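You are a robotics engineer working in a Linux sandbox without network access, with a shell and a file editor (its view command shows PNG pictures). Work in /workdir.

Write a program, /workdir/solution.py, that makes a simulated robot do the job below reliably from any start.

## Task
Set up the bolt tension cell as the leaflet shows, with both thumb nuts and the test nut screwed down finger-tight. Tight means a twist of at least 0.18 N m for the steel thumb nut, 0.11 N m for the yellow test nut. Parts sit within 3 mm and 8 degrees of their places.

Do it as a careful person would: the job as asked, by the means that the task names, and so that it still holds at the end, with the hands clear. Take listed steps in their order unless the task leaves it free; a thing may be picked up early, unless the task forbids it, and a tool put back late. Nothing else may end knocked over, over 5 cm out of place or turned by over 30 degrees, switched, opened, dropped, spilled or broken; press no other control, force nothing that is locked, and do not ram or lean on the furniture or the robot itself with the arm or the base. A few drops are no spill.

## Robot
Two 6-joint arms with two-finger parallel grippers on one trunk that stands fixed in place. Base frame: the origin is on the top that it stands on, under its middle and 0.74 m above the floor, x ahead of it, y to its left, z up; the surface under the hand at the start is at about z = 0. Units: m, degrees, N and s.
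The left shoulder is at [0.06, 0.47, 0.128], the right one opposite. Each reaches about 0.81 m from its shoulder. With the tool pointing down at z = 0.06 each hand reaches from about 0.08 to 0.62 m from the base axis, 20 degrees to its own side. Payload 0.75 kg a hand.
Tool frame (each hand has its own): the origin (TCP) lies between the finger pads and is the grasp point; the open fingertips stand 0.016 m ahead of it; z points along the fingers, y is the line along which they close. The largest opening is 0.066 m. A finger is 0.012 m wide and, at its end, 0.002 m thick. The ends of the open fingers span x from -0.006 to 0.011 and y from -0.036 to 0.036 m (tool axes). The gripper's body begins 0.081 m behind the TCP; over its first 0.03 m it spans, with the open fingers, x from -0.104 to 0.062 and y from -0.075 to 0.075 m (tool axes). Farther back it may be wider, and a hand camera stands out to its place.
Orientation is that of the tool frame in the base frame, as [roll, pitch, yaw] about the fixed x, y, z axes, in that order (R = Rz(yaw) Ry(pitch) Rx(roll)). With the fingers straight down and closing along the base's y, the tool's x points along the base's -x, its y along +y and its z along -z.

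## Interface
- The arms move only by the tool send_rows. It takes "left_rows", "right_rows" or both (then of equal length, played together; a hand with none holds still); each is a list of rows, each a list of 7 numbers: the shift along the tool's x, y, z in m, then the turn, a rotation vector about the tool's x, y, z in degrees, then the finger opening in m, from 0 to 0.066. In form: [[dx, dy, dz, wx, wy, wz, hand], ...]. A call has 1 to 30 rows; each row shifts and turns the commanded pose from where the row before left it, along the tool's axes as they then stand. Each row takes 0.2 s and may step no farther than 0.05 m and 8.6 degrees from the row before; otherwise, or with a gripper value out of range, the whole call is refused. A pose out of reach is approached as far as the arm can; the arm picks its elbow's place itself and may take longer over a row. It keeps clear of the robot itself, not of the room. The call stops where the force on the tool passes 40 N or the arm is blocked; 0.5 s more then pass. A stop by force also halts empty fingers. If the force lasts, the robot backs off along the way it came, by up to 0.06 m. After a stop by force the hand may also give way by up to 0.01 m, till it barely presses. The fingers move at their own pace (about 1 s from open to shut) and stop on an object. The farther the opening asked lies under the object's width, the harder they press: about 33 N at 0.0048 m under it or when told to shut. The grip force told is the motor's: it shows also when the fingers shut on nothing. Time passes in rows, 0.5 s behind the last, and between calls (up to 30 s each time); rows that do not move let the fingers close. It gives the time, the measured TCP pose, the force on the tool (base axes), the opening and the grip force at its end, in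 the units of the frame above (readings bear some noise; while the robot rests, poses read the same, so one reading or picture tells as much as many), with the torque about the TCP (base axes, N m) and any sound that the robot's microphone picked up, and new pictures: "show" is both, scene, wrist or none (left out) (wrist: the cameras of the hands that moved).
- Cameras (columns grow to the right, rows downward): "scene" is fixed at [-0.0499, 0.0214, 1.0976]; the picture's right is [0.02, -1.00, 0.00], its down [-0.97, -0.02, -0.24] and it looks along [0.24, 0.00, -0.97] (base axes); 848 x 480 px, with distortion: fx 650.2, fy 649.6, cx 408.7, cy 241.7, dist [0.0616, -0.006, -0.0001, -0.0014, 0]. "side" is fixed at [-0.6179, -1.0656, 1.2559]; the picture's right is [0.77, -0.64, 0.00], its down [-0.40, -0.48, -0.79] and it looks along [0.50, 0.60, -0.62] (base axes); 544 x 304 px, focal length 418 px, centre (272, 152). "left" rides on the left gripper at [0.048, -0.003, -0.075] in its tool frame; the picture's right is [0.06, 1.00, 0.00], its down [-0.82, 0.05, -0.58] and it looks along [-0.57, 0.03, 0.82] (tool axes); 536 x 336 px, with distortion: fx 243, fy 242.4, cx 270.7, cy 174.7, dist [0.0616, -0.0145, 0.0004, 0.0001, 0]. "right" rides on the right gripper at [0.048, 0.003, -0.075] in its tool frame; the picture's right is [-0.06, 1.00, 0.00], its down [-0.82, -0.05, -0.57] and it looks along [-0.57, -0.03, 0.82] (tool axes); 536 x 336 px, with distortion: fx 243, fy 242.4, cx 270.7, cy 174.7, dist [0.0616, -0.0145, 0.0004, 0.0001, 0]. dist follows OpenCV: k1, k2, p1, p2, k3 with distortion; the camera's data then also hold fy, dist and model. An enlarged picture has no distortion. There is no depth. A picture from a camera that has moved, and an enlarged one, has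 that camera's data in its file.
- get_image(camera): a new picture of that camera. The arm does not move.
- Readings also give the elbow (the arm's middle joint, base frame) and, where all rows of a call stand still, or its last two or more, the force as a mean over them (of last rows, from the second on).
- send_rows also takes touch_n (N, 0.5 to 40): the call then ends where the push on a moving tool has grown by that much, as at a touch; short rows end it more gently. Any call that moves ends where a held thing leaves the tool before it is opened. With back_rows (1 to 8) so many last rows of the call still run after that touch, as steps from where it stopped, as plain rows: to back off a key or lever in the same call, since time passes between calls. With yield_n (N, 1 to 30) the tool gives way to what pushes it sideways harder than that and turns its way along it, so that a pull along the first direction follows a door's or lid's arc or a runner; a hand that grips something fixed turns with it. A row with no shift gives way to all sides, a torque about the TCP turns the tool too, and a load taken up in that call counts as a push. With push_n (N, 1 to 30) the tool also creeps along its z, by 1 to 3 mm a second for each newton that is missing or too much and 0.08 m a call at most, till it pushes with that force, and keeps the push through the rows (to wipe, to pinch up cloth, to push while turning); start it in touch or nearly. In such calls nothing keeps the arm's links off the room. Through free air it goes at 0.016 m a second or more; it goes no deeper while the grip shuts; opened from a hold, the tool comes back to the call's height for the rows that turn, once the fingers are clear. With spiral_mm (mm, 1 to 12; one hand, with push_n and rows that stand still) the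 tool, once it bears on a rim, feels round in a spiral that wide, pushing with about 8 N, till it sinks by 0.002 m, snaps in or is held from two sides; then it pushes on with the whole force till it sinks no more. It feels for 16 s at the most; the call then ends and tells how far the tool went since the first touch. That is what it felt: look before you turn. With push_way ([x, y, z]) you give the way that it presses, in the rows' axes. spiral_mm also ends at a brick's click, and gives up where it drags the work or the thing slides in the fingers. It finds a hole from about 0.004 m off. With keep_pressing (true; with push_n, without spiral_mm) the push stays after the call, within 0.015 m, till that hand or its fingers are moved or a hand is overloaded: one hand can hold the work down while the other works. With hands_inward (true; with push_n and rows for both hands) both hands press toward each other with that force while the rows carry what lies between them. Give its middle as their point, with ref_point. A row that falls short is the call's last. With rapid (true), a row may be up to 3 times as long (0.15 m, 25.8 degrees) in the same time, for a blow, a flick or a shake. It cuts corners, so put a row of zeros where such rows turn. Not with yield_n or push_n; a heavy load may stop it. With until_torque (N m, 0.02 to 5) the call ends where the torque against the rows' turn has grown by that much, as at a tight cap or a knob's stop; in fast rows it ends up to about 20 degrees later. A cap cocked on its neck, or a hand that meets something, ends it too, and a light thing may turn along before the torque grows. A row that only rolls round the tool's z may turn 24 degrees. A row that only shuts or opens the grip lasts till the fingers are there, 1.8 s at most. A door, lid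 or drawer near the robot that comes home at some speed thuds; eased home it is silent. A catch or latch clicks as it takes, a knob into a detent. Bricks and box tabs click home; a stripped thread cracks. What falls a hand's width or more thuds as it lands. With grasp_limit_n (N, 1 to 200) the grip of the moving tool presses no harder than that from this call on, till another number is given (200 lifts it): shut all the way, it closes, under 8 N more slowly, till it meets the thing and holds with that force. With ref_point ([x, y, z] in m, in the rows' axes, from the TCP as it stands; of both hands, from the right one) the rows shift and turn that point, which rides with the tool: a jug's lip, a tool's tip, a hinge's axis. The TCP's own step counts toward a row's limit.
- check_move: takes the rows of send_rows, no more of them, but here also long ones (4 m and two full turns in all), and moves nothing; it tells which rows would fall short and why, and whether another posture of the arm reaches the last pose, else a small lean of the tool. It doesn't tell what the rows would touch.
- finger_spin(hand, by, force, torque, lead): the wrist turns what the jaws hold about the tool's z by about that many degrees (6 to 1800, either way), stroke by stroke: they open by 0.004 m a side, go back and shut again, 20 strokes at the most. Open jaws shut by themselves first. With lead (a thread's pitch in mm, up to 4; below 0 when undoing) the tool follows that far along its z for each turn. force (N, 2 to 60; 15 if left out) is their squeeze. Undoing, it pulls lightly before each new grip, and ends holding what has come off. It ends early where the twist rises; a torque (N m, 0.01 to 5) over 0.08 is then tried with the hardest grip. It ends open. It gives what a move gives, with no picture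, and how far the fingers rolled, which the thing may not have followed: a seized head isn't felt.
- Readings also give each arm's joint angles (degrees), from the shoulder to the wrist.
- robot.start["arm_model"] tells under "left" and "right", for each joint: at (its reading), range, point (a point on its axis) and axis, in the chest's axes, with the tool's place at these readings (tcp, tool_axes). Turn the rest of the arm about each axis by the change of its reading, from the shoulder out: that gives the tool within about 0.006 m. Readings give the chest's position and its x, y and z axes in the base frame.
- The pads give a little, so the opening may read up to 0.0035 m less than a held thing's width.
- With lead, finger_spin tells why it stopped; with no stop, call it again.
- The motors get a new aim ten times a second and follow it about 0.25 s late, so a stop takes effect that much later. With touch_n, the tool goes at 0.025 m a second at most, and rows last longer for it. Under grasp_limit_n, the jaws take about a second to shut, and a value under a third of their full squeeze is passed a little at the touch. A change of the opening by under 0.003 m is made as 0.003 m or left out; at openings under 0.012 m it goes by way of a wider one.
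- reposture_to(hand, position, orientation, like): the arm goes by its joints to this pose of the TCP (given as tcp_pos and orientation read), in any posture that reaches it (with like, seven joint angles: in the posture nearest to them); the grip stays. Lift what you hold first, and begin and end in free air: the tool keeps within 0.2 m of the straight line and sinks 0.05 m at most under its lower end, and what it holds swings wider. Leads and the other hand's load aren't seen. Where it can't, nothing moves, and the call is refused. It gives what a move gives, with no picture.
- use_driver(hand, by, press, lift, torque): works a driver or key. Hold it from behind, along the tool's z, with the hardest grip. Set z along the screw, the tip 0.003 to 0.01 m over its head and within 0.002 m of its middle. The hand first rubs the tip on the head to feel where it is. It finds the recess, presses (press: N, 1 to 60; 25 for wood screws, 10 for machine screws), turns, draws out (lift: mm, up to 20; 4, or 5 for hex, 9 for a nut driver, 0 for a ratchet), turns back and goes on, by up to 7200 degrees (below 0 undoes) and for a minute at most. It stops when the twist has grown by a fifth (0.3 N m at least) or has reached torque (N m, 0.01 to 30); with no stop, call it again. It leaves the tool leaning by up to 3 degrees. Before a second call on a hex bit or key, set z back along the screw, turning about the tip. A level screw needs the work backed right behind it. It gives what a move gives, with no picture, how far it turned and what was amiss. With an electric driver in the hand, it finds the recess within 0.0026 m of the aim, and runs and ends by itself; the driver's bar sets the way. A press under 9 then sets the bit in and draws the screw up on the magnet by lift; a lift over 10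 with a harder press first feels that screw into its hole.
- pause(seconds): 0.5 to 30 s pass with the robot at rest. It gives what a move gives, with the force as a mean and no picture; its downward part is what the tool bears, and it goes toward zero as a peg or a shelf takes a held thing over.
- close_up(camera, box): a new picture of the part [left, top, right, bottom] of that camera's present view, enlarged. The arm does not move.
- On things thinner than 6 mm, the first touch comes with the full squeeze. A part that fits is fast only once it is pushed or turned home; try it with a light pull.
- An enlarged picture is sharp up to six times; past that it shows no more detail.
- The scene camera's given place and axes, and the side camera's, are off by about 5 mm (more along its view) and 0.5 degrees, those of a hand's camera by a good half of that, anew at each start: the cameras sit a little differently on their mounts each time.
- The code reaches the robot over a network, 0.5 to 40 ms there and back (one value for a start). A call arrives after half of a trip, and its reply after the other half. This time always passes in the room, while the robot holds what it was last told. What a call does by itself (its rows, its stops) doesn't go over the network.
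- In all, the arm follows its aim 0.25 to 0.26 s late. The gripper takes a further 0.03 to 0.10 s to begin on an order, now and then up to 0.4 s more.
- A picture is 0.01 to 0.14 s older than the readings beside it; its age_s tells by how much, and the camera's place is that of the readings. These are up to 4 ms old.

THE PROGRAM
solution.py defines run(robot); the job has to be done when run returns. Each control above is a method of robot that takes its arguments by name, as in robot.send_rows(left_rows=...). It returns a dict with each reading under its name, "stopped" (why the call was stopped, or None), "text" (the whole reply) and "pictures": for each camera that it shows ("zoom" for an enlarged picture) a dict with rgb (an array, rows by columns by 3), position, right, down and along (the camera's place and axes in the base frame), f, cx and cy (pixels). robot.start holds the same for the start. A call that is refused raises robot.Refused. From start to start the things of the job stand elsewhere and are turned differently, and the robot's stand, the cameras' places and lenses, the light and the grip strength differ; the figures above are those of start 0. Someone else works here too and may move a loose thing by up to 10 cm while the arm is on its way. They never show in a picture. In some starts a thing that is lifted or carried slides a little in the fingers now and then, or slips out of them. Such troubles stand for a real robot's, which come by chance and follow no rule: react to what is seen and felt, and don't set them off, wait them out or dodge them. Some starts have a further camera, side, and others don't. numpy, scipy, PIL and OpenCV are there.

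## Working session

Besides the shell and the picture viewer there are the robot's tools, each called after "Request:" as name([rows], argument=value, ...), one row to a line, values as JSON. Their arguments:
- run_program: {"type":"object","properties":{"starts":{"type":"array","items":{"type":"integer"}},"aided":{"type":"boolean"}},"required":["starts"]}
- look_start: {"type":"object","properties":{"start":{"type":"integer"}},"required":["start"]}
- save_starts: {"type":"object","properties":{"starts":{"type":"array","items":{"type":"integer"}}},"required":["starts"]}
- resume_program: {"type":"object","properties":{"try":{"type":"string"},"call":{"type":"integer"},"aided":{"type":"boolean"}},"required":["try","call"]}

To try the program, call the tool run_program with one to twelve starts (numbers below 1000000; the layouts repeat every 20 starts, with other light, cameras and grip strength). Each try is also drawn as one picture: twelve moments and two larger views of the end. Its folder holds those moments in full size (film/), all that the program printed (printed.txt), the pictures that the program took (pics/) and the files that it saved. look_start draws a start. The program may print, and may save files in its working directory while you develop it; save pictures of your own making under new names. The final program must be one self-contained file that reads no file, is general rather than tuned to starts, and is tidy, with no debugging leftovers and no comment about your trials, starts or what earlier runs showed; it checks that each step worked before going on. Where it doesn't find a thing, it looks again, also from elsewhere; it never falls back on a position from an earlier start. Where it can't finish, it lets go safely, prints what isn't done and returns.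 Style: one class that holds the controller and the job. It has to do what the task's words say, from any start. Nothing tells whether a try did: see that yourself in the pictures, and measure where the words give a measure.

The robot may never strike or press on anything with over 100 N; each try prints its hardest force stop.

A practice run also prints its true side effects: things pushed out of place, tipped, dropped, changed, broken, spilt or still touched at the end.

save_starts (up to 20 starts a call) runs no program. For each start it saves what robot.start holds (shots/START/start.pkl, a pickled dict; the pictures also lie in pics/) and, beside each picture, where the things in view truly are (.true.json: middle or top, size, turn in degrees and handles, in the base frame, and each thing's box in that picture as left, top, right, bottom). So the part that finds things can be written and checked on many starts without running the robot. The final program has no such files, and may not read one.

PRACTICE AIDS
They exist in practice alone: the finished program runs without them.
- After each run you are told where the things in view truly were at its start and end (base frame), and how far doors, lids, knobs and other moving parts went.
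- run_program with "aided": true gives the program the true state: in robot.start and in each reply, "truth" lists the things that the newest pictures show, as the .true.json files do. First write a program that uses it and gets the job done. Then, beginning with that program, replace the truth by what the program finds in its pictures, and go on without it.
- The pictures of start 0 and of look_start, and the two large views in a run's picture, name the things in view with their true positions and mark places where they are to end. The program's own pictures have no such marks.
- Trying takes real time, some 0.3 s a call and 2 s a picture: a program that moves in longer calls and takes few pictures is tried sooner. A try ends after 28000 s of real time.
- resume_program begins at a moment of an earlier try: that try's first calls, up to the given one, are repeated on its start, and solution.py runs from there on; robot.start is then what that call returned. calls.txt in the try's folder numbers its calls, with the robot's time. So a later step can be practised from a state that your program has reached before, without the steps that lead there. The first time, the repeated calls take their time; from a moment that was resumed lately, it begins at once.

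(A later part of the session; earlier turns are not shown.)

```bash
cd /workdir; sed -n 720,970p src/job.py
```

```text
        self.send(arm, [nudge(np.array(t), middle[:3, 3]) @ middle for t in twists] + [middle])

    def insert(self, arm, step, turned):
        """Takes the held part down to its seat, or a tight one well on its way there."""
        for _ in range(4):
            self.line_up(arm, step, turned)
            self.dip(arm, self.held_pose(arm)[2, 3] - step.entry + 3)
            self.say('  dipped', difference(self.held_pose(arm), self.station(step, step.entry) @ turned) * [1, 1, 1, 57.3, 57.3, 57.3])
            if step.entry - step.seat < 12 or self.work_down(arm, self.station(step, step.entry - 7) @ turned, 3, [12]) < 3:
                if self.work_down(arm, self.seat(step) @ turned, 1.2, [12, 17]) < (7 if step.kind is BUSH else 1.5):
                    return
            self.follow(arm, [self.reachable(arm, self.station(step, step.entry + 8) @ turned @ inverse(arm.grip))], 4)
        raise Trouble(f'the {step.kind.name} does not go home')

    def release(self, arm, rest, guesses=()):
        """Lets go, draws the fingers off and looks how the part stands."""
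        part = arm.held
        part.T = part.prior = self.held_pose(arm)
        part.free = spread(1.5, 1.5, 1.5, 2, 2, 3)
        self.relax(arm)
        arm.held = None
        self.set_fingers(arm, arm.width + 12)
        self.rise(arm, max(35, part.kind.depth + 8))
        self.inspect(arm, part, 70, [rest, *guesses], rest)
        self.say(' released', part.kind.name, difference(inverse(self.base.T) @ part.T, np.eye(4)) * [1, 1, 1, 57.3, 57.3, 57.3])

    def nearest_arm(self, part):
        return min(self.arms.values(), key=lambda arm: self.strain(arm, frame(DOWN[:3, :3], part.T[:3, 3]), 40))

    def push_home(self, bush, step):
        """Pushes a bush that sticks in the plate down with the fingertips, one on each side of the bolt."""
        def on_top(height):
            return frame(level, bush.T[:3, 3] + Z * (BUSH.height / 2 + height)) @ shift(-3.3, 0, -15.6)

        arm = self.nearest_arm(bush)
        level = DOWN[:3, :3] @ turn(-Z * joints_for(arm.side, frame(DOWN[:3, :3], bush.T[:3, 3]))[5])
        arm.opening = 30
        self.travel(arm, self.reachable(arm, on_top(30)))
        self.inspect(arm, bush, 70)
        self.follow(arm, [on_top(3)], 5)
        self.set_fingers(arm, 16)
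        self.creep(arm, on_top(2), GRIP_POINT, 0.7, 5, 3)
        self.dip(arm, 3)
        self.note(self.robot.send_rows(**{arm.side + '_rows': self.rows_to(arm, *[arm.command] * 15)}, push_n=24))
        self.say('  pushed home', difference(self.true_pose(arm), on_top(0)), self.robot.last[arm.side + '_contact_force'], self.robot.last['text'][-300:])
        self.anchor(arm)
        self.set_fingers(arm, 30)
        self.rise(arm, 35)
        self.inspect(arm, bush, 70, self.way_in(step), self.seat(step))

    def put_down(self, arm, tool):
        """Takes the hand to a pose over the board, lowers it till the part or the hand nearly touches, and lets go."""
        part = arm.held
        self.travel(arm, raised(tool, 20))
        self.look(arm, None, self.held_pose(arm)[:3, 3], 80)
        points = np.vstack([hand_points(arm.width + 12), apply(arm.grip, part.kind.hull)])
        tool = raised(tool, 20.7 - self.clearance(apply(raised(tool, 20), points), part))
        self.follow(arm, [raised(tool, 1.5)], 3)
        self.creep(arm, tool, GRIP_POINT, 1.5, 3, 3, 1.5)
        rest = levelled(part.kind, self.held_pose(arm))
        rest[2, 3] = resting_height(part.kind, rest, [self.board])
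        self.release(arm, rest)
        self.forget(part)
        self.remember(part)

    def set_aside(self, arm):
        """Puts the held part on a free spot near by, the way up that it is."""
        part, tool = arm.held, self.true_pose(arm)
        level = frame(turn_onto(self.held_pose(arm)[:3, 2], Z)) if tilt(self.held_pose(arm)) < 20 else np.eye(4)
        tool = frame((level @ tool)[:3, :3], tool[:3, 3])
        for spot in self.free_spots(part, (tool[:3, 3] + SHOULDERS[arm.side]) / 2 + 100 * X):
            goal = frame((tool @ arm.grip)[:3, :3], spot)
            goal[2, 3] = resting_height(part.kind, goal, [self.board]) + 4
            pose = goal @ inverse(arm.grip)
            if np.isfinite(self.strain(arm, pose, 40)) and self.clearance(apply(pose, hand_points(arm.width + 12)), part) > 0:
                return self.put_down(arm, pose)
        raise Trouble(f'there is no room for the {part.kind.name}')

    # -------------------------------------------------------------- screwing

    def twist(self, arm, degrees, pace, press):
        """Rolls the wrist with a light push; returns whether the nut began to bind."""
        self.send(arm, [raised(self.lead(arm, arm.q, np.eye(6)[1]), -press)])
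        binds = self.play(arm, self.rows_rolling(arm, degrees, pace), until_torque=SEATING_TORQUE)
        self.say('  twisted to', round(arm.q[5] / DEG), 'asked', round(degrees), binds, round(arm.twist, 2))
        self.relax(arm)
        return binds

    def wring(self, arm, enough):
        """Turns on in small steps, till the twist is enough or the fingers must have slipped.
        Returns the twist's peak, as a mean of two readings."""
        last = peak = 0.0
        for _ in range(9):
            self.play(arm, self.rows_rolling(arm, 3, 4))
            last, peak = arm.twist, max(peak, (last + arm.twist) / 2)
            self.say('  wrung', round(last, 2), round(peak, 3), self.robot.last[arm.side + '_grip_force'])
            if peak > enough:
                break
        self.relax(arm)
        return peak

    def start_nut(self, arm, step, turned):
        """Sets the held nut on its thread and gives it the first turn."""
        roll = joints_for(arm.side, self.seat(step) @ turned @ inverse(arm.grip))[5] / DEG
        if self.line_up(arm, step, turned @ spin(Z, roll - ROLL_BACK - 5)) > 1.6:
            raise Trouble(f'the {step.kind.name} could not be lined up with its thread')
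        if tilt(DOWN @ arm.grip) > 6 or np.hypot(*arm.grip[:2, 3]) > 2:
            raise Trouble(f'the {step.kind.name} sits askew in the fingers')
        self.dip(arm, self.held_pose(arm)[2, 3] - step.entry + 4)
        nut, grip = arm.held, arm.grip
        nut.T, arm.held = self.held_pose(arm), None
        self.twist(arm, ROLL_ON - arm.q[5] / DEG, 12, 3)
        arm.held, arm.grip = nut, grip

    def nut_grip(self, arm, nut):
        """The pose in which the fingers take the nut by its sides with the wrist rolled well back."""
        level = frame(turn_onto(nut.T[:3, 2], Z) @ nut.T[:3, :3], nut.T[:3, 3])
        poses = np.array([level @ g.T for g in self.grasps(nut, (0,), (0,)) if g.width == nut.kind.grips[0][1]])
        return poses[np.argmin((joints_for(arm.side, poses)[:, 5] / DEG - ROLL_BACK + 5) % 360)]

    def tighten(self, nut, step):
        """Turns a nut that is on its thread down stroke by stroke, then wrings it till the twist has passed
        the asked one by SPARE_TORQUE: at once or, where the fingers slip before that, summed over new grips."""
        arm, width = self.nearest_arm(nut), nut.kind.grips[0][1]
        arm.opening = width + 13
        self.travel(arm, self.reachable(arm, raised(self.nut_grip(arm, nut), 22)))
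        nut.free = spread(0.7, 0.7, 1.0, 0.7, 0.7, 4)
        self.inspect(arm, nut, 60)
        self.follow(arm, [raised(self.nut_grip(arm, nut), 1)], 4)
        spare = 0
        for _ in range(18):
            self.inspect(arm, nut, 60)
            left = nut.T[2, 3] - step.seat
            self.say(' nut', difference(nut.T, self.seat(step))[:3])
            self.creep(arm, self.nut_grip(arm, nut), GRIP_POINT, 0.9, 3, 10, 0.6)
            self.grip(arm, width)
            start = arm.q[5]
            stroke = (ROLL_ON - start / DEG, 12) if left > step.lead + 0.4 else (170, 6)
            if spare > 0 or self.twist(arm, *stroke, 3 if nut.T[2, 3] > step.entry - 2.5 else 1):
                spare += max(self.wring(arm, step.tight + SPARE_TORQUE) - step.tight, 0)
            turned = (arm.q[5] - start) / DEG
            nut.T = nut.prior = shift(z=-min(step.lead * turned / 360, max(left, 0))) @ nut.T @ spin(Z, -turned)
            self.set_fingers(arm, width + 13)
            if spare > SPARE_TORQUE - 0.005:
                self.rise(arm, 30)
                self.inspect(arm, nut, 60)
                self.say(' tight', difference(nut.T, self.seat(step))[:3])
                if nut.T[2, 3] > step.seat + 2:
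                    raise Trouble(f'the {nut.kind.name} binds above its seat')
                return
            back = joints_for(arm.side, self.reading_for(arm, self.nut_grip(arm, nut)))[5] - arm.q[5]
            self.play(arm, self.rows_rolling(arm, back / DEG, 23))
        raise Trouble(f'the {nut.kind.name} does not come tight')

    # -------------------------------------------------------------- the steps

    def bring(self, part, step):
        """Fits the part, or moves it to where it can be fitted from."""
        self.crowded.clear()
        plan = self.plan_fitting(part, step)
        direct = plan is not None and plan.cost < LAST_RESORT
        plan = plan if direct else self.plan_move(part, step)
        arm, part.T = plan.arm, plan.start
        self.say('plan', part.kind.name, 'direct' if direct else 'move', arm.side, round(plan.cost, 2), joints_for(arm.side, part.T @ plan.grasp.T) / DEG, joints_for(arm.side, plan.goal @ plan.grasp.T) / DEG, plan.goal[:3, 3])
        self.pick(arm, part, plan.grasp)
        if direct:
            (self.start_nut if step.lead else self.insert)(arm, step, inverse(self.seat(step)) @ plan.goal)
            rest = levelled(part.kind, self.held_pose(arm))
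            rest[2, 3] = step.seat
            self.release(arm, rest, self.way_in(step))
        else:
            self.put_down(arm, plan.goal @ plan.grasp.T)

    def let_go(self, arm):
        """Frees a hand: what it holds goes on the board, and the open fingers come up."""
        self.anchor(arm)
        if arm.held and arm.width < 3:
            self.lose(arm)
        if arm.held:
            self.set_aside(arm)
        else:
            self.set_fingers(arm, max(arm.opening, arm.width + 12))
            self.rise(arm, 35)

    def recover(self, step):
        for arm in self.arms.values():
            if not arm.parked:
                self.let_go(arm)
                over_cell = np.linalg.norm((self.true_pose(arm) - self.seat(step))[:2, 3]) < 60
                if over_cell and any(k is step.kind for k in self.missing()):
                    self.search_cell(arm, step)
        self.survey()

    def carry_out(self, step):
        trouble, self.setbacks = None, 0
        for _ in range(16):
            try:
                if trouble:
                    self.recover(step)
                trouble = None
                if not self.loose(step.kind):
                    self.sweep(step)
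                part = max(self.loose(step.kind), key=lambda p: (self.has_arrived(p, step),
                                                                 step.x * (inverse(self.base.T) @ p.T)[0, 3]))
                if not self.has_arrived(part, step):
                    sticks = part.kind is BUSH and self.has_arrived(part, step, 9)
                    (self.push_home if sticks else self.bring)(part, step)
                    continue
                if step.lead:
                    self.tighten(part, step)
                part.prior, part.free = part.T, spread(0.5, 0.5, 0.3, 0.5, 0.5, 1)
                part.fitted = step.done = True
                return
            except (Trouble, self.robot.Refused) as error:
                trouble, self.setbacks = error, self.setbacks + 1
                print(f'{step.kind.name}: {error}')
        raise Trouble(f'the {step.kind.name} could not be fitted')

    def get_ready(self):
        for arm in self.arms.values():
            self.anchor(arm)
        self.survey()
        for arm in self.arms.values():
            self.calibrate(arm)

    def finish(self):
        for arm in self.arms.values():
            try:
                if arm.held or arm.opening == 0:
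                    self.let_go(arm)
                if not arm.parked:
                    self.park(arm)
            except (Trouble, self.robot.Refused) as error:
                print(error)
        to_do = [step.kind.name for step in self.steps if not step.done]
        print('Not done: ' + ', '.join(to_do) if to_do else 'The cell is built and its three nuts are tight.')

    def run(self):
        try:
            self.get_ready()
            for step in self.steps:
                self.carry_out(step)
        except (Trouble, self.robot.Refused) as error:
            print(f'Giving up: {error}')
        self.finish()


def run(robot):
    TensionCellJob(robot).run()
```

```bash
cd /workdir; cat src/shapes.py; cat src/robot_model.py
```

```text
from core import *

# ------------------------------------------------------------------ the things of the job
# A part has its origin in its middle and its z along its bore or shank. The board and the base
# have theirs on the table, with x along the line of the studs.

BOARD_TOP, POCKET_FLOOR, BASE_TOP, STUD_TOP, BOLT_TOP, STUD = 12.0, 24.0, 34.0, 88.8, 107.6, 55.0


def tube(outer, bore, z0, z1, bevel, bore_bevel):
    rims = ((outer - bevel, 0), (outer, bevel), (bore + bore_bevel, 0), (bore, bore_bevel))
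    waist = max(bevel, bore_bevel)
    return join(circles(*[rim for r, down in rims for rim in ((r, z0 + down), (r, z1 - down))]),
                wall(outer, z0 + bevel, z1 - bevel), solid(z0, z1, (outer - bevel, 0, 0), (bore + bore_bevel, 0, 0)),
                solid(z0 + waist, z1 - waist, (outer, 0, 0), (bore, 0, 0)))


def prism(outline, z0, z1, bevel, *holes):
    """A bevelled slab; `outline(inset)` gives its polygon."""
    return join(loop(outline(bevel), z0, z1), loop(outline(0), z0 + bevel, z1 - bevel),
                posts(outline(0), z0 + bevel, z1 - bevel), solid(z0, z1, outline(bevel), *holes),
                solid(z0 + bevel, z1 - bevel, outline(0), *holes))


def box(a, b):
    return lambda inset: rectangle(a - 2 * inset, b - 2 * inset)


def nut(across):
    return lambda inset: hexagon(across - 2 * inset)


def pin(r, z0, z1, tip_r, tip_length, at=(0, 0)):
    return join(circles((tip_r, z1), (r, z1 - tip_length), at=at), wall(r, z0, z1 - tip_length, at),
                solid(z0, z1 - tip_length, (r, *at)), solid(z0, z1, (tip_r, *at)))


def block(a, b, x, y, top):
    return solid(BOARD_TOP, top, rectangle(a, b) + (x, y))


BOARD = shape(loop(rectangle(800, 260), BOARD_TOP), solid(0, BOARD_TOP, rectangle(800, 260)),
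              loop(rectangle(170, 20) + (0, -117), BOARD_TOP),
              loop(rectangle(36, 36) + (-150, 50), 20), circles((11.5, 20), at=(-150, 50)), block(36, 36, -150, 50, 20),
              block(8, 50, 165, 55, 20), block(8, 50, 235, 55, 20),
              *[block(27, 27, x, y, 20) for x in (-74.5, 74.5) for y in (-39.5, 39.5)],
              *[pin(4, BOARD_TOP, 26, 3.2, 0.8, (x, -40)) for x in (-230, 230)],
              solid(BOARD_TOP, 21, (9, 150, -40)), solid(BOARD_TOP, 27, (5.5, 150, -40)))
BASE = shape(loop(rectangle(159.1, 89.1), BASE_TOP), loop(rectangle(160, 90), BASE_TOP - 0.7),
             loop(rectangle(39.6, 31.6), BASE_TOP), loop(rectangle(36.8, 28.8), BASE_TOP - 1.5, POCKET_FLOOR),
             solid(BOARD_TOP, BASE_TOP - 1.5, rectangle(160, 90), rectangle(36.8, 28.8)),
             solid(BOARD_TOP, BASE_TOP - 0.7, rectangle(160, 90), rectangle(38.4, 30.4)),
             solid(BOARD_TOP, BASE_TOP, rectangle(159.1, 89.1), rectangle(39.6, 31.6)),
             *[pin(3.97, BASE_TOP, STUD_TOP, 2.63, 2.2, (x, 0)) for x in (-STUD, STUD)])
FITTINGS = shape({'solids': BOARD.solids[1:]})
TABLE = shape(solid(-30, 0, rectangle(3000, 3000)))
LEAFLET = shape(loop(rectangle(420, 305) + (0, 152.5), 0), solid(-30, -0.1, rectangle(420, 305) + (0, 152.5)))
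LEAFLET_ON_BOARD = shift(y=139, z=1) @ spin(X, 59)


def part_kind(name, form, mass, grips, depth, step=15, flips=True, warm=False, sides=((0, 90),)):
    """`grips` are (turn, width) across it, `depth` is how far the fingertips go below its top, `step`
    the turn after which it looks the same, `flips` whether either end may be up, `warm` whether it is
    yellow or orange, and `sides` the (turn, tip) after which it lies on its side."""
    hull = np.array([(*p, z) for z0, z1, outer, holes in form.solids for z in (z0, z1)
                     for outline in (outer, *holes) for p in points_along(outline)])
    faces = [(np.eye(4), range(0, step, 15 if step == 15 else 6))]
    faces += [(spin(Y, tip) @ spin(Z, turned), range(0, 180 if flips else 360, 10)) for turned, tip in sides]
    faces += [(spin(Y, 180), faces[0][1])] * (not flips and name != 'bolt')
    return Record(name=name, shape=form, hull=hull, height=float(np.ptp(hull[:, 2])), radius=np.linalg.norm(hull, axis=1).max(),
                  lever=np.abs(hull[:, :2]).max() if step > 15 else 3, mass=mass, grips=grips, depth=depth, step=step,
                  flips=flips, warm=warm, faces=faces)


def points_along(outline):
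    if isinstance(outline, tuple):
        angles = np.arange(16) * np.pi / 8
        return outline[0] * np.c_[np.cos(angles), np.sin(angles)] + outline[1:]
    return np.vstack([np.linspace(a, b, 1 + int(np.linalg.norm(b - a) / 5), endpoint=False)
                      for a, b in zip(outline, np.roll(outline, -1, 0))])


def all_round(width, step=15, first=0):
    return [(yaw, width) for yaw in range(first, 360, step)]


HOLDER = part_kind('holder', shape(prism(box(36, 28), -12, 12, 0.55, hexagon(21)), loop(hexagon(21), 12),
                                   loop(hexagon(18.8), 10.7), solid(-12, 4, rectangle(30, 26))),
                   0.17, all_round(28, 180) + all_round(36, 180, 90), 8.5, 180, False, sides=((0, 90), (90, 90)))
BOLT = part_kind('bolt', shape(prism(nut(18), -33.8, -26.2, 0.7), pin(5.85, -26.2, 33.8, 4.3, 2.4), circles((5.85, -26.2))),
                 0.07, all_round(12), 36, 60, False, True, ((0, 93),))
RING = part_kind('ring', shape(tube(22, 6.6, -11, 11, 0.7, 0.95),
                               circles((13, 11.1), (19.95, 11.1), (22.05, 7.8), (22.05, -7.8))),
                 0.23, all_round(43.4), 14, warm=True)
SLEEVE = part_kind('sleeve', shape(tube(8.98, 4.55, -18.5, 18.5, 0.6, 0.85)), 0.05, all_round(18), 16)
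PLATE = part_kind('plate', shape(prism(box(140, 40), -5, 5, 0.45, (12.3, 0, 0), (5.3, STUD, 0), (5.3, -STUD, 0)),
                                 circles((12.3, 5), (11.5, 4)),
                                 *[circles((5.3, 5), (4.45, 4), at=(x, 0)) for x in (-STUD, STUD)]),
                  0.4, all_round(40, 180), 8, 180, sides=())
THUMB_NUT = part_kind('thumb nut', shape(tube(13.05, 4.22, -3.5, 7.55, 0.6, 0.38), tube(7.5, 4.22, -7.55, -3.5, 0.4, 0.38)),
                      0.04, all_round(26), 10, flips=False)
BUSH = part_kind('bush', shape(tube(11.12, 6.6, -12, 12, 0.6, 1.0)), 0.05, all_round(22), 8, warm=True)
WASHER = part_kind('washer', shape(tube(13.95, 6.6, -2, 2, 0.4, 0.45)), 0.01, all_round(27.4), 6.5, sides=())
TEST_NUT = part_kind('test nut', shape(prism(nut(18), -5.4, 5.4, 0.55, (6.95, 0, 0)), solid(-4.5, 4.5, hexagon(17), (5.33, 0, 0)),
                                       circles((6.95, 5.4), (6.95, -5.4), (5.33, 4.5), (5.33, -4.5))),
                     0.02, all_round(18, 60, 30) + all_round(20.8, 60), 8, 60, warm=True)


def step_for(kind, entry, seat, x=0.0, guide=None, lead=0.0, tight=0.0):
    """`entry` and `seat` are the heights of the part's underside where it first meets the cell and where it
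    ends, `x` its place along the studs' line, `guide` the kind of part that it goes in or on, if not the
    base. A nut has its thread's `lead` in mm and is `tight` at that many N m."""
    return Record(kind=kind, entry=entry + kind.height / 2, seat=seat + kind.height / 2, x=x, guide=guide,
                  lead=lead, tight=tight, done=False)


def leaflet_steps():
    return [step_for(HOLDER, BASE_TOP, POCKET_FLOOR),
            step_for(BOLT, 48.0, 40.0, guide=HOLDER),
            step_for(RING, BOLT_TOP, 48.0, guide=BOLT),
            *[step_for(SLEEVE, STUD_TOP, BASE_TOP, x) for x in (-STUD, STUD)],
            step_for(PLATE, STUD_TOP, 71.0),
            *[step_for(THUMB_NUT, STUD_TOP, 81.0, x, lead=1.25, tight=0.18) for x in (-STUD, STUD)],
            step_for(BUSH, BOLT_TOP, 70.0, guide=BOLT),
            step_for(WASHER, BOLT_TOP, 94.0, guide=BOLT),
            step_for(TEST_NUT, BOLT_TOP, 98.0, guide=BOLT, lead=1.75, tight=0.11)]
from core import *

# ------------------------------------------------------------------ the arms

SHOULDERS = {'left': np.array([60.0, 470, 128]), 'right': np.array([60.0, -470, 128])}
JOINT_AXES = (Z, Y, Y, Z, Y, Z)
LINKS = np.array([[0, 0, 0], [59.5, 0, 300], [0, 0, 300], [0, 0, 0], [0, 0, 0], [0, 0, 200]])
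JOINT_LOW = np.array([-170, -100, 24, -170, 12, -170]) * DEG
JOINT_HIGH = np.array([170, 66, 168, 170, 122, 170]) * DEG
DOWN = frame(np.diag([-1.0, 1, -1]))
WIDEST = 66.0

JOINT_SCATTER = 0.1 * DEG
JOINT_CHOICES = np.array(list(np.ndindex(*[2] * 6))[1:])

# Sizes of the terms of error_terms; the last six change from posture to posture.
ERROR_SIZES = np.r_[[2.0] * 6, [0.8] * 5, 0.6, 0.6, 2, 2, 10, 10, 5, [0.6] * 3, [0.25] * 3]
# How much they seem to change when the board has been pushed.
BOARD_PUSHED = np.r_[1.0, [0] * 14, 7, 7, [0] * 7]

# Corners of a finger's outline as the hand camera sees it; y counts outward from the pad.
FINGER = np.array([[12.3, 11.42, -6.47], [8.45, 0.06, 15.33], [-1.69, -0.13, 14.75], [-23.67, 6.1, -45.31]])
FINGER_SHADOW = np.array([[14.8, 400, -20.7], [14.8, 18.8, -20.7], *FINGER[1:3], [-33, 8.6, -70], [-33, 400, -70]])

# Points over the gripper's rail, the bracket on its back, its camera and the wrist.
HAND_BODY = np.array([*product(np.linspace(-36, 36, 6), np.linspace(-75, 75, 11), (-81, -111)),
                      *product(np.linspace(-110, -50, 5), np.linspace(-29, 29, 5), (-83, -110, -138)),
                      *product((38, 52, 66), (-28, -14, 0, 14, 28), (-64, -88, -111)),
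                      *product((-48, 0, 48), (-48, 0, 48), (-150, -195, -240))])

# The camera's mast, which leans back, and the arms' pedestals.
STAND = shape(solid(0, 115, (50, 0, 0)), solid(115, 200, (36, -16, 0)), solid(200, 500, (50, -65, 0)),
              *[solid(0, top, (r, x, y)) for x, y, _ in SHOULDERS.values() for r, top in ((105, 15), (66, 150))])


def chain(side, q):
    """The tool's pose at these joint angles, and a point on each joint's axis and its direction."""
    R, p = np.eye(3), SHOULDERS[side]
    points, axes = [], []
    for angle, axis, link in zip(q, JOINT_AXES, LINKS):
        points.append(p)
        axes.append(R @ axis)
        R = R @ turn(axis * angle)
        p = p + R @ link
    return frame(R, p), points, axes


def joints_for(side, poses):
    """The joint angles for one pose or many; the elbow is straight for those out of reach."""
    poses = np.asarray(poses)
    wrist = poses[..., :3, 3] - poses[..., :3, 2] * LINKS[5, 2] - SHOULDERS[side]
    upper, fore, crank = np.linalg.norm(LINKS[1]), LINKS[2, 2], np.arctan2(LINKS[1, 0], LINKS[1, 2])
    bend = np.arccos(np.clip(((wrist ** 2).sum(-1) - upper ** 2 - fore ** 2) / (2 * upper * fore), -1, 1))
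    swing = np.arctan2(wrist[..., 1], wrist[..., 0])
    lean = (np.arctan2(np.hypot(wrist[..., 0], wrist[..., 1]), wrist[..., 2])
            - np.arctan2(fore * np.sin(bend), upper + fore * np.cos(bend)))
    forearm = Rotation.from_euler('ZY', np.stack([swing, lean + bend], -1).reshape(-1, 2)).as_matrix()
    M = (forearm.transpose(0, 2, 1) @ poses[..., :3, :3].reshape(-1, 3, 3)).reshape(poses.shape[:-2] + (3, 3))
    return np.stack([swing, lean - crank, bend + crank, np.arctan2(M[..., 1, 2], M[..., 0, 2]),
                     np.arccos(np.clip(M[..., 2, 2], -1, 1)), np.arctan2(M[..., 2, 1], -M[..., 2, 0])], -1)


def joint_room(q):
    """Degrees left to the nearest joint limit."""
    return np.minimum(q - JOINT_LOW, JOINT_HIGH - q).min(-1) / DEG


def joint_lag(side, q, load):
    """How far each joint's command has to lead it while it turns backward and forward, with a load in kg."""
    T, points, axes = chain(side, q)
    elbow, tool = (np.cross(p - points[1], -Z) @ axes[1] / 300 for p in (points[2], T[:3, 3]))
    backward = [-0.16, -0.89 - 1.24 * elbow - (0.51 + 0.95 * load) * tool, -0.78 - 0.4 * load, -0.2, -0.27, -0.22]
    forward = [0.18, 0.3 - 0.29 * elbow - (0.24 + 0.3 * load) * tool, 0.1, 0.2, 0.24, 0.22]
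    return np.array([backward, forward]) * DEG


def error_terms(side, q):
    """Twists of the tool per unit of joint offset, sag, stand tilt, link length, stand shift and the rest."""
    T, points, axes = chain(side, q)
    tcp = T[:3, 3]

    def about(axis, point):
        return np.r_[np.cross(axis, tcp - point), axis] * DEG

    joints = [about(a, p) for a, p in zip(axes, points)]
    loads = ((1, points[2]), (1, points[3]), (2, points[3]), (3, tcp), (4, tcp))
    sags = [joints[j] * (np.cross(Z, load - points[j]) @ axes[j]) / 300 for j, load in loads]
    lengths = [np.r_[unit(points[j + 1] - points[j]), 0, 0, 0] for j in (1, 2)]
    return np.array([*joints, *sags, about(X, points[0]), about(Y, points[0]), *lengths,
                     *np.eye(6)[:3], *np.eye(6)[:3], *(np.eye(6)[3:] * DEG)]).T


def both_fingers(points, opening):
    return [(np.asarray(points) + [0, opening / 2, 0]) * [1, side, 1] for side in (-1, 1)]


def hand_points(opening):
    """Points over the fingers and the rest of the hand, in the tool's frame."""
    finger = []
    for back in (0, 3, 6, 10, 15, 21, 28, 36, 45, 55, 66, 78, 90):
        xs = np.linspace(-2.5 - 0.37 * back, 9 + 0.18 * back, 3 + back // 12)
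        ys = np.linspace(0.1 * max(back - 15, 0), 2 + 0.48 * back, 2 + back // 15)
        finger += [(x, y, 15.6 - back) for x in xs for y in ys]
    return np.vstack(both_fingers(finger, opening) + [HAND_BODY])


def blend(A, B, share):
    return nudge(difference(B, A) * share, A[:3, 3]) @ A


def between(side, A, B, share):
    """A pose on the straight line from A to B, turned as the joints would turn it."""
    q0, q1 = joints_for(side, [A, B])
    return frame(chain(side, q0 + share * (q1 - q0))[0][:3, :3], A[:3, 3] + share * (B - A)[:3, 3])


def within_reach(side, pose):
    """The pose, leant towards or away from the shoulder as little as the arm needs to get there."""
    axis = unit(np.cross(pose[:3, 3] - SHOULDERS[side], Z))
    leant = np.array([nudge(np.r_[0, 0, 0, axis * a * DEG], pose[:3, 3]) @ pose for a in sorted(range(-30, 31, 3), key=abs)])
    return leant[np.argmax(np.minimum(joint_room(joints_for(side, leant)), 3))]


def detours(poses, points, obstacles, way):
    """How far points that ride with each pose of a path, and with its neighbours, have to go this way to be clear."""
    clouds = np.array([apply(pose, points) for pose in poses])
    sizes, close = np.zeros(len(poses)), np.arange(len(poses))
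    while len(close) and sizes.max() < 220:
        moved = clouds[close] + sizes[close, None, None] * way
        close = close[np.min([gap(b, moved).min(1) for b in obstacles], 0) < 12]
        sizes[close] += 8
    return np.max([sizes, np.r_[sizes[1:], 0], np.r_[0, sizes[:-1]]], 0)


def arch(heights):
    """The lowest arch over these heights: the indices of its corners, and its own heights."""
    corners = [0]
    while corners[-1] < len(heights) - 1:
        k = corners[-1]
        slopes = (heights[k + 1:] - heights[k]) / np.arange(1, len(heights) - k)
        corners.append(len(heights) - 1 - int(np.argmax(slopes[::-1])))
    return set(corners), np.interp(range(len(heights)), corners, heights[corners])


def raised(T, height):
    return shift(z=height) @ T


def tilt(T):
    return float(np.arccos(np.clip(T[2, 2], -1, 1)) / DEG)


def outside(outline, points):
    """How far points lie outside an outline, seen along z."""
    if isinstance(outline, tuple):
        return np.hypot(points[..., 0] - outline[1], points[..., 1] - outline[2]) - outline[0]
    normals = unit((np.roll(outline, -1, 0) - outline) @ [[0, -1], [1, 0]])
    return (points[..., :2] @ normals.T - (outline * normals).sum(1)).max(-1)


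def gap(body, points):
    """The distance of each point from a body's solids, holes left aside; below zero inside."""
    local = apply(inverse(body.T), points)
    return np.min([np.maximum(outside(outer, local), np.maximum(z0 - local[..., 2], local[..., 2] - z1))
                   for z0, z1, outer, _ in body.shape.solids], 0)
```

```bash
cd /workdir; cat src/finder.py; cat src/head.txt; cat dev/build.py; cat dev/mk.sh; cat dev/drop.py; cat dev/harness.py; cat dev/exp4.py
```

```text
from core import *
from shapes import *
from robot_model import *

# ------------------------------------------------------------------ finding things in pictures


def crop_box(whole, focus, across):
    """The part of a view that shows about `across` mm, top to bottom, around a point."""
    share = np.clip(across * whole.f / np.linalg.norm(focus - whole.T[:3, 3]) / whole.size[1], 0.18, 1)
    half = whole.size / 2 * share
    middle = np.clip(project(whole, focus), half, whole.size - half)
    return np.r_[middle - half, middle + half].tolist()


def from_above(view):
    """The table as if seen from far above, 2 mm to a pixel, with the point that each pixel shows."""
    eye = frame(np.array([[0, -1.0, 0], [-1, 0, 0], [0, 0, -1]]), (300, 0, 1e5))
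    top = view_of(np.zeros((320, 680, 3)), 5e4, np.array([340.0, 160]), eye)
    top.points = back_project(top, np.dstack(np.meshgrid(*map(np.arange, top.size))), BOARD_TOP)
    pixels = project(view, top.points)
    top.rgb = lookup(view.rgb, pixels)
    top.seen = ((pixels > 0) & (pixels < view.size)).all(2)
    if view.shadow is not None:
        top.seen &= lookup(view.shadow, pixels) == 0
    return top


def reduced(view, scale):
    rgb = cv2.resize(view.rgb, None, fx=scale, fy=scale, interpolation=cv2.INTER_AREA)
    return view_of(rgb, view.f * scale, (view.centre + 0.5) * scale - 0.5, view.T)


def search_board(view):
    """The rough pose of the board with the base on it."""
    top, trials = from_above(view), []
    for yaw in np.arange(-120, -59, 1.0):
        T = shift(300) @ spin(Z, yaw)
        edges = [visible_edges(top, body_of(form, T)) for form in (BOARD, BASE)]
        pixels, normals = np.vstack([e.pixels for e in edges]), np.vstack([e.normals for e in edges])
        score, (u, v) = best_shifts(top, pixels, normals, 120, 2.0)[0]
        trials.append((score, yaw, shift(-2 * v, -2 * u) @ T))
    return max(trials)[2]


def blobs(view, board, leaflet, before=None):
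    """Points where something small stands out from its surroundings or from an earlier view, likeliest first."""
    top = from_above(view)
    tone = smoothed(top, 0.7)
    odd = np.linalg.norm(tone - cv2.medianBlur(np.clip(tone, 0, 255).astype(np.uint8), 41), axis=2)
    odd = np.minimum(odd, 70)
    if before is not None:
        odd += 3 * np.minimum(np.linalg.norm(tone - smoothed(from_above(before), 0.7), axis=2), 50)
    odd = cv2.GaussianBlur(odd * top.seen, (0, 0), 2.5) - 0.5 * cv2.GaussianBlur(odd * top.seen, (0, 0), 12)
    rows, columns = np.nonzero((odd == cv2.dilate(odd, np.ones((13, 13)))) & (odd > 5) & top.seen)
    points = top.points[rows, columns]
    rank = odd[rows, columns] / (1 + np.maximum(gap(board, points) - 40, 0) / (25 if before is None else 150))
    rank[hidden(leaflet, points + 25 * Z, view.T[:3, 3])] *= 0.15
    return points[np.argsort(-rank)]


def covers(body, point, eye, margin=7):
    """Whether the line of sight to a point on the board passes through a body or close by."""
    return gap(body, point + np.outer(np.arange(-12, 110, 4), eye - point) / eye[2]).min() < margin


def resting_height(kind, T, ground):
    """How high a part's middle is when it is lowered in this pose till it touches something."""
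    points = apply(T, kind.hull)
    floor = np.zeros(len(points))
    for body in ground:
        local = apply(inverse(body.T), points)
        for z0, z1, outer, holes in body.shape.solids:
            over = (outside(outer, local) < -1.5) & np.all([outside(h, local) > 1.5 for h in holes], 0)
            floor[over] = np.maximum(floor[over], (points[:, 2] + (z1 - local[:, 2]) * body.T[2, 2])[over])
    return T[2, 3] + (floor - points[:, 2]).max()


def at_rest(kind, T, eye, ground):
    """The pose moved along the line of sight to the lowest place where it is in view and nothing is in its way."""
    def at(height):
        return frame(T[:3, :3], eye + (T[:3, 3] - eye) * (height - eye[2]) / (T[2, 3] - eye[2]))

    def is_covered(pose):
        return np.any([hidden(body, apply(pose, kind.hull[::3]), eye) for body in ground], 0).mean() > 0.75

    height = resting_height(kind, T, [])
    while height < 130 and (resting_height(kind, at(height), ground) > height + 1 or is_covered(at(height))):
        height += 2
    return at(min(height + 1, resting_height(kind, at(height), ground)))


def ways_to_lie(kind, board, point, leaning):
    """Orientations that a part may have here: on any of its faces, tipped over the board's edge,
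    or, if `leaning`, propped up on anything."""
    ways = [spin(Z, yaw) @ face for face, yaws in kind.faces for yaw in yaws]
    local = apply(inverse(board.T), point)
    edges = ((-X * np.sign(local[1]), abs(local[1]) - 130), (Y * np.sign(local[0]), abs(local[0]) - 400))
    axes = [board.T[:3, :3] @ axis for axis, beyond in edges if -10 < beyond < kind.radius + 10]
    ways += [spin(axis, lean) @ spin(Z, yaw) for axis in axes for lean in (15, 30) for yaw in kind.faces[0][1]]
    if leaning:
        ways += [spin(Z, way) @ spin(Y, lean) @ spin(Z, yaw - way) for way in range(0, 360, 30)
                 for lean in (15, 32, 50, 70) for yaw in kind.faces[0][1][::3]]
    return ways


def mute(view, bodies, sigma):
    """Takes the edges of known things out of a view's edge field."""
    mask = np.zeros(view.rgb.shape[:2], np.uint8)
    for body in bodies:
        column, row = np.rint(visible_edges(view, body, bodies, 1.0).pixels).astype(int).T
        mask[row, column] = 1
    edge_field(view, sigma)[cv2.dilate(mask, np.ones((5, 5))) > 0] = 0


def warmth(view, points):
    """How yellow or orange the picture is within the outline of these points: a low and a high value."""
    mask = np.zeros(view.rgb.shape[:2], np.uint8)
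    cv2.fillConvexPoly(mask, cv2.convexHull(np.clip(project(view, points), -3e4, 3e4).astype(np.int32)), 1)
    red, _, blue = view.rgb[mask > 0].astype(float).T
    return np.percentile((red - blue) / (red + blue + 10), [30, 70]) if len(red) else np.zeros(2)


def recognise(view, point, kinds, ground, wood, leaning=False):
    """The part that best explains the edges near a point, or None. `ground` starts with the board,
    and `wood` is the board's warmth."""
    eye = view.T[:3, 3]
    sharpness = view.f / np.linalg.norm(point - eye)
    coarse = reduced(view, min(1.5 / sharpness, 1))
    near = [b for b in ground if gap(b, point + 10 * Z) < 150]
    mute(coarse, near, 1.0)
    mute(view, near, 1.0)
    level = at_rest(WASHER, frame(p=point), eye, near)[2, 3] + 8
    guesses = []
    for kind in kinds:
        found = []
        for way in ways_to_lie(kind, ground[0], point, leaning):
            body = body_of(kind.shape, frame(way[:3, :3], back_project(view, project(view, point), level)))
            edges = visible_edges(coarse, body)
            if len(edges.pixels) > 12:
                score, move = best_shifts(coarse, edges.pixels, edges.normals, 1.5 * (8 + kind.radius), 1.0)[0]
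                body.T[:3, 3] = back_project(coarse, project(coarse, body.T[:3, 3]) + move, level)
                found.append(((score - 0.15) * len(edges.pixels) ** 0.5, kind, body))
        found = sorted(found, key=lambda g: -g[0])[:5 if leaning else 3]
        guesses += [g for g in found if covers(g[2], point, eye, 9)]
    best = None
    for _, kind, body in sorted(guesses, key=lambda g: -g[0])[:10]:
        part = body_of(kind.shape, at_rest(kind, body.T, eye, near), spread(2, 2, 0, 6, 6, 8))
        low, high = warmth(view, apply(part.T, kind.hull)) - wood
        if high < 0.03 if kind.warm else low > -0.08:
            continue
        windows = sharpness * np.array([1.3, 0.8, 0.45, 0.3])
        fit([view], [part], None, windows, near)
        flat = body_of(kind.shape, at_rest(kind, levelled(kind, part.T), eye, near), spread(2, 2, 0, 0, 0, 8))
        fit([view], [flat], None, windows[1:], near)
        for trial, doubt in ((flat, 0.25), (part, 0.32)):
            trial.kind, trial.T = kind, at_rest(kind, trial.T, eye, near)
            trial.match, count = likeness([view], trial, near)
            trial.score = (trial.match - doubt) * (count / sharpness) ** 0.5
            if best is None or trial.score > best.score:
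                best = trial
    return best


def levelled(kind, T):
    """The pose set flat on the face that is nearest to the ground."""
    up = T[2, :3]
    ups = [face[2, :3] for face, _ in kind.faces]
    options = [turn(Z * a * DEG) @ u for u in ups for a in range(0, 360, kind.step)]
    if kind.step <= 15:
        options = [np.r_[unit(up[:2] + 1e-9) * np.hypot(*u[:2]), u[2]] for u in ups]
    if kind.flips:
        options += [-u for u in options]
    flat = max(options, key=lambda u: u @ up)
    return T @ frame(turn_onto(flat, up))


def standard_pose(kind, T):
    """Of the poses that look the same, one with z up if it can be, and for a round part with y level."""
    if kind.flips and T[2, 2] < 0:
        T = T @ spin(X, 180)
    return T @ spin(Z, np.arctan2(T[2, 1], T[2, 0]) / DEG) if kind.step <= 15 and 8 < tilt(T) < 172 else T
"""Builds the bolt tension cell as its leaflet shows and screws its three nuts down finger-tight.

Things are found by fitting models of their edges to pictures. The same fits, in the hand cameras,
teach where each soft arm really is. Every step is looked at afterwards; when one has gone wrong,
the hands are freed, the table is surveyed anew and the step is taken again. Lengths are in mm.
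"""
"""build.py [out]: concatenates src into one self-contained file without the say lines"""
import sys,re,ast
head=open('/workdir/src/head.txt').read()
out=[head.rstrip('\n')+'\n']
for k,name in enumerate(('core','shapes','robot_model','finder','job')):
    s=open(f'/workdir/src/{name}.py').read()
    s=re.sub(r'^from (core|shapes|robot_model|finder) import \*\n','',s,flags=re.M).lstrip('\n')
    s=s.replace("    def say(self, *words):\n        pass\n\n","")
    s=re.sub(r'^\s*self\.say\(.*\n','',s,flags=re.M)
    out.append(s.rstrip('\n')+'\n')
text=out[0]+'\n'+'\n\n'.join(out[1:])
ast.parse(text); assert 'self.say' not in text and 'robot.last' not in text
open(sys.argv[1] if len(sys.argv)>1 else '/workdir/solution.py','w').write(text)
print(len(text.splitlines()),'lines, longest',max(map(len,text.splitlines())))
#!/bin/bash
# mk.sh module : dev solution.py running a frozen copy of src+dev
d=/workdir/snap/$(date +%m%d_%H%M%S); mkdir -p $d; cp /workdir/src/*.py /workdir/dev/*.py $d
cat > /workdir/solution.py <<F
import sys,os
os.environ['OMP_NUM_THREADS']='1'
sys.path[:0]=['$d']
def run(robot):
    import harness,$1
    $1.main(harness.Logger(robot))
F
"""stress test: lets parts fall at random moments of the carry; nuts are started but not tightened"""
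from harness import *
class Drop(Dev):
    rate=0.65; per_kind=1
    def __init__(s,robot):
        super().__init__(robot); s.rng=np.random.default_rng(int(os.getcwd().split('start')[-1])); s.fell={}; s.armed=False
    def travel(s,arm,goal,speed=22):
        for other in s.arms.values():
            if other is not arm and not other.parked: s.park(other)
        s.armed=arm.held is not None and s.fell.get(arm.held.kind.name,0)<s.per_kind and s.rng.random()<s.rate
        super().travel(arm,goal,speed)
    def send(s,arm,commands):
        if not s.armed: return super().send(arm,commands)
        s.armed=False; k=1+int(s.rng.random()*len(commands))
        super().send(arm,commands[:k]); name=arm.held.kind.name; s.fell[name]=s.fell.get(name,0)+1
        s.say('## DROP',name,s.held_pose(arm)[:3,3],k,len(commands))
        s.set_fingers(arm,arm.width+6); s.lose(arm); s.set_fingers(arm,0); s.anchor(arm)
        raise Trouble('dropped on purpose')
    def tighten(s,nut,step): pass
def main(robot):
    j=Drop(robot)
    try: j.run()
    except Exception:
        j.say(traceback.format_exc()); raise
    finally: j.say('END t',robot.last.get('time'),'cpu %.0f'%time.process_time())
import sys,pickle,os,time,traceback,glob
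from dv import *
import job
from job import *
K=np.array([1,1,1,57.3,57.3,57.3])
def slim(r,keep):
    if keep or 'pictures' not in r: return r
    return {**r,'pictures':{}}
class Logger:
    """robot proxy that stores each reply (pictures only if keep)"""
    def __init__(s,robot,keep=False):
        s.r=robot; s.start=robot.start; s.Refused=robot.Refused; s.n=0; os.makedirs('log',exist_ok=True); s.keep=keep
        pickle.dump(('start',{},robot.start),open('log/0000.pkl','wb')); s.last=robot.start
    def __getattr__(s,name):
        def call(**k):
            r=getattr(s.r,name)(**k); s.n+=1
            if 'time' in r: s.last=r
            pickle.dump((name,k,slim(r,s.keep)),open(f'log/{s.n:04d}.pkl','wb'))
            return r
        return call
class End(BaseException): pass
class Replay:
    class Refused(Exception): pass
    def __init__(s,run,stop=10**9,n=0):
        s.d=f'/workdir/runs/{run}/log'; s.n=0; s.start=s.load()[2]; s.stop=stop; s.last=s.start; s.n=n
    def load(s):
        p=f'{s.d}/{s.n:04d}.pkl'
        if not os.path.exists(p): raise End('no more')
        return pickle.load(open(p,'rb'))
    def __getattr__(s,name):
        def call(**k):
            s.n+=1
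            if s.n>s.stop: raise End('stop')
            nm,kk,r=s.load()
            if nm!=name: raise End(f'diverged at {s.n}: {name} vs {nm}')
            if 'time' in r: s.last=r
            return r
        return call
def jpg(v):
    d={k:x for k,x in vars(v).items() if k not in('cache','shadow','rgb')}
    d['jpg']=cv2.imencode('.jpg',v.rgb,[cv2.IMWRITE_JPEG_QUALITY,96])[1]; d['shadow']=None if v.shadow is None else cv2.imencode('.png',v.shadow)[1]
    return d
def unjpg(d):
    d=dict(d)
    if 'jpg' in d:
        d['rgb']=cv2.imdecode(d.pop('jpg'),1); d['shadow']=None if d['shadow'] is None else cv2.imdecode(d['shadow'],0)
    return Record(**d,cache={})
class Dev(TensionCellJob):
    dump=True
    def say(s,*w): print(f'[{s.robot.n}]',*w,flush=True,file=sys.stdout if isinstance(s.robot,Replay) else open('say.txt','a'))
    def store(s,vs,arm=None,subject=None):
        if not s.dump or isinstance(s.robot,Replay): return
        rec=dict(parts=[(p.kind.name,p.T,bool(arm) and p is arm.held) for p in s.parts],base=s.base.T,board=s.board.T,views=[jpg(v) for v in vs])
        if arm: rec.update(side=arm.side,tool=s.true_pose(arm),mount=arm.mount,reading=arm.reading,held=arm.held and arm.held.kind.name,grip=arm.grip)
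        pickle.dump(rec,open(f'log/look_{s.robot.n:04d}.pkl','wb'))
    def look(s,arm,subject=None,focus=None,across=70):
        vs=super().look(arm,subject,focus,across); s.store(vs,arm); return vs
    def fit_held(s,arm,views):
        try: super().fit_held(arm,views)
        except Trouble: s.store(views,arm); raise
    def scene_view(s,focus):
        v=super().scene_view(focus); s.store([v]); return v
    def find_board(s):
        super().find_board(); s.store([s.overview])
    def carry_out(s,step):
        if not step.done: s.checkpoint(step.kind.name); super().carry_out(step)
    def recover(s,step):
        s.say('!! recover',traceback.format_exc()[-200:] if False else '',s.robot.last.get('stopped')); s.checkpoint('recover'); super().recover(step)
    def checkpoint(s,tag):
        if s.overview is not None: s.overview.cache={}
        st={k:v for k,v in vars(s).items() if k!='robot'}
        if not isinstance(s.robot,Replay): pickle.dump(st,open(f'log/state_{s.robot.n:04d}.pkl','wb'))
        s.say('== checkpoint',tag,'t',s.robot.last.get('time'),'cpu %.0f'%time.process_time())
    def restore(s,path):
        vars(s).update(pickle.load(open(path,'rb')))
        for p in s.parts+s.not_there: p.kind=KINDS[p.kind.name]; p.shape=p.kind.shape
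        done=[t.done for t in s.steps]; s.steps=leaflet_steps()
        for t,d in zip(s.steps,done): t.done=d
        s.base.shape=BASE; s.board.shape=BOARD
    def seed(s,truth):
        for b in true_bodies(truth):
            if b.name=='board': s.board=b
            elif b.name=='base': s.base=b
            else: b.kind=KINDS[b.name]; b.match=1; s.remember(b)
        s.leaflet=body_of(LEAFLET,s.board.T@LEAFLET_ON_BOARD); s.furniture+=[s.board,s.base,s.leaflet]
def looks(run):
    for f in sorted(glob.glob(f'/workdir/runs/{run}/log/look_*.pkl')): yield int(f[-8:-4]),f
def load_look(f):
    r=pickle.load(open(f,'rb')); vs=[unjpg(v) for v in r['views']]
    bs=[]
    for n,T,h in [('board',r['board'],False),('base',r['base'],False)]+r['parts']:
        if T is None: continue
        b=body_of(SHAPES[n],T); b.name=n; b.held=h; bs.append(b)
    return r,vs,bs
from harness import *
import exp1
def txt(r): return ' | '.join(l for l in r['text'].splitlines() if not any(k in l for k in('right_','chest','elbow','Pictures','picture')))[:700]
def main(robot):
    st=pickle.load(open('/workdir/runs/012_start3/log/0000.pkl','rb'))[2]
    now=robot.start; robot.start=st
    j=Dev(robot); j.restore('/workdir/runs/012_start3/log/state_0262.pkl')
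    arm=j.arms['left']; arm.reading=None
    st0=pickle.load(open('/workdir/runs/012_start3/log/0260.pkl','rb'))[2]
    j.note(st0 if 'time' in st0 else now)
    for a in j.arms.values(): a.lag=np.zeros((2,6))
    entry=j.base.T@shift(-55,0,88.8+7.55)
    def where(tag,r=None):
        j.say(tag,difference(j.held_pose(arm),entry)[:3],'q',arm.q/DEG,'F',robot.last['left_contact_force'],robot.last['left_moment'],'w',arm.width)
        if r: j.say(txt(r))
    def roll(deg,step,press,**opt):
        n=int(np.ceil(abs(deg)/step)); rows=[]
        base=j.lead(arm,arm.q,np.array([0,1,0,0,0,0])*(press>0))
        j.send(arm,[raised(base,-press)])
        rows=[[0,0,0,0,0,round(deg/n,2),arm.opening/1000]]*n
        r=j.note(robot.send_rows(left_rows=rows,**opt))
        arm.command=arm.reading if 'commanded pose is now' in r['text'] else arm.command@spin(Z,n*round(deg/n,2))
        return r
    roll(-160-arm.q[5]/DEG,24,0); where('back')
    j.look(arm,None,entry[:3,3],60); where('looked')
    hover=frame(j.held_pose(arm)[:3,:3],entry[:3,3]); hover[:3,:3]=turn(np.cross(hover[:3,2],Z))@hover[:3,:3]
    j.creep(arm,j.swung(arm,hover@inverse(arm.grip),3.5),apply(arm.grip,[0,0,-7.5]),.6,4,3)
    j.dip(arm,j.held_pose(arm)[2,3]-entry[2,3]+4); where('dipped')
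    for k in range(10):
        r=roll(160-arm.q[5]/DEG,12,3 if k<2 else 1,until_torque=0.15); where('turned',r if r['stopped'] else None)
        if r['stopped']: break
        j.send(arm,[j.lead(arm,arm.q,0)]); j.set_fingers(arm,38); where('opened')
        roll(-160-arm.q[5]/DEG,24,0); where('back')
        j.set_fingers(arm,0); where('closed')
    for k in range(8):
        r=j.note(robot.send_rows(left_rows=[[0,0,0,0,0,1.5,0]]+[[0,0,0,0,0,0,0]]*2)); where('more',r if k==0 else None)
    arm.command=arm.command@spin(Z,12)
    j.send(arm,[j.lead(arm,arm.q,0)]); j.set_fingers(arm,38); where('opened')
    j.release(arm)
```

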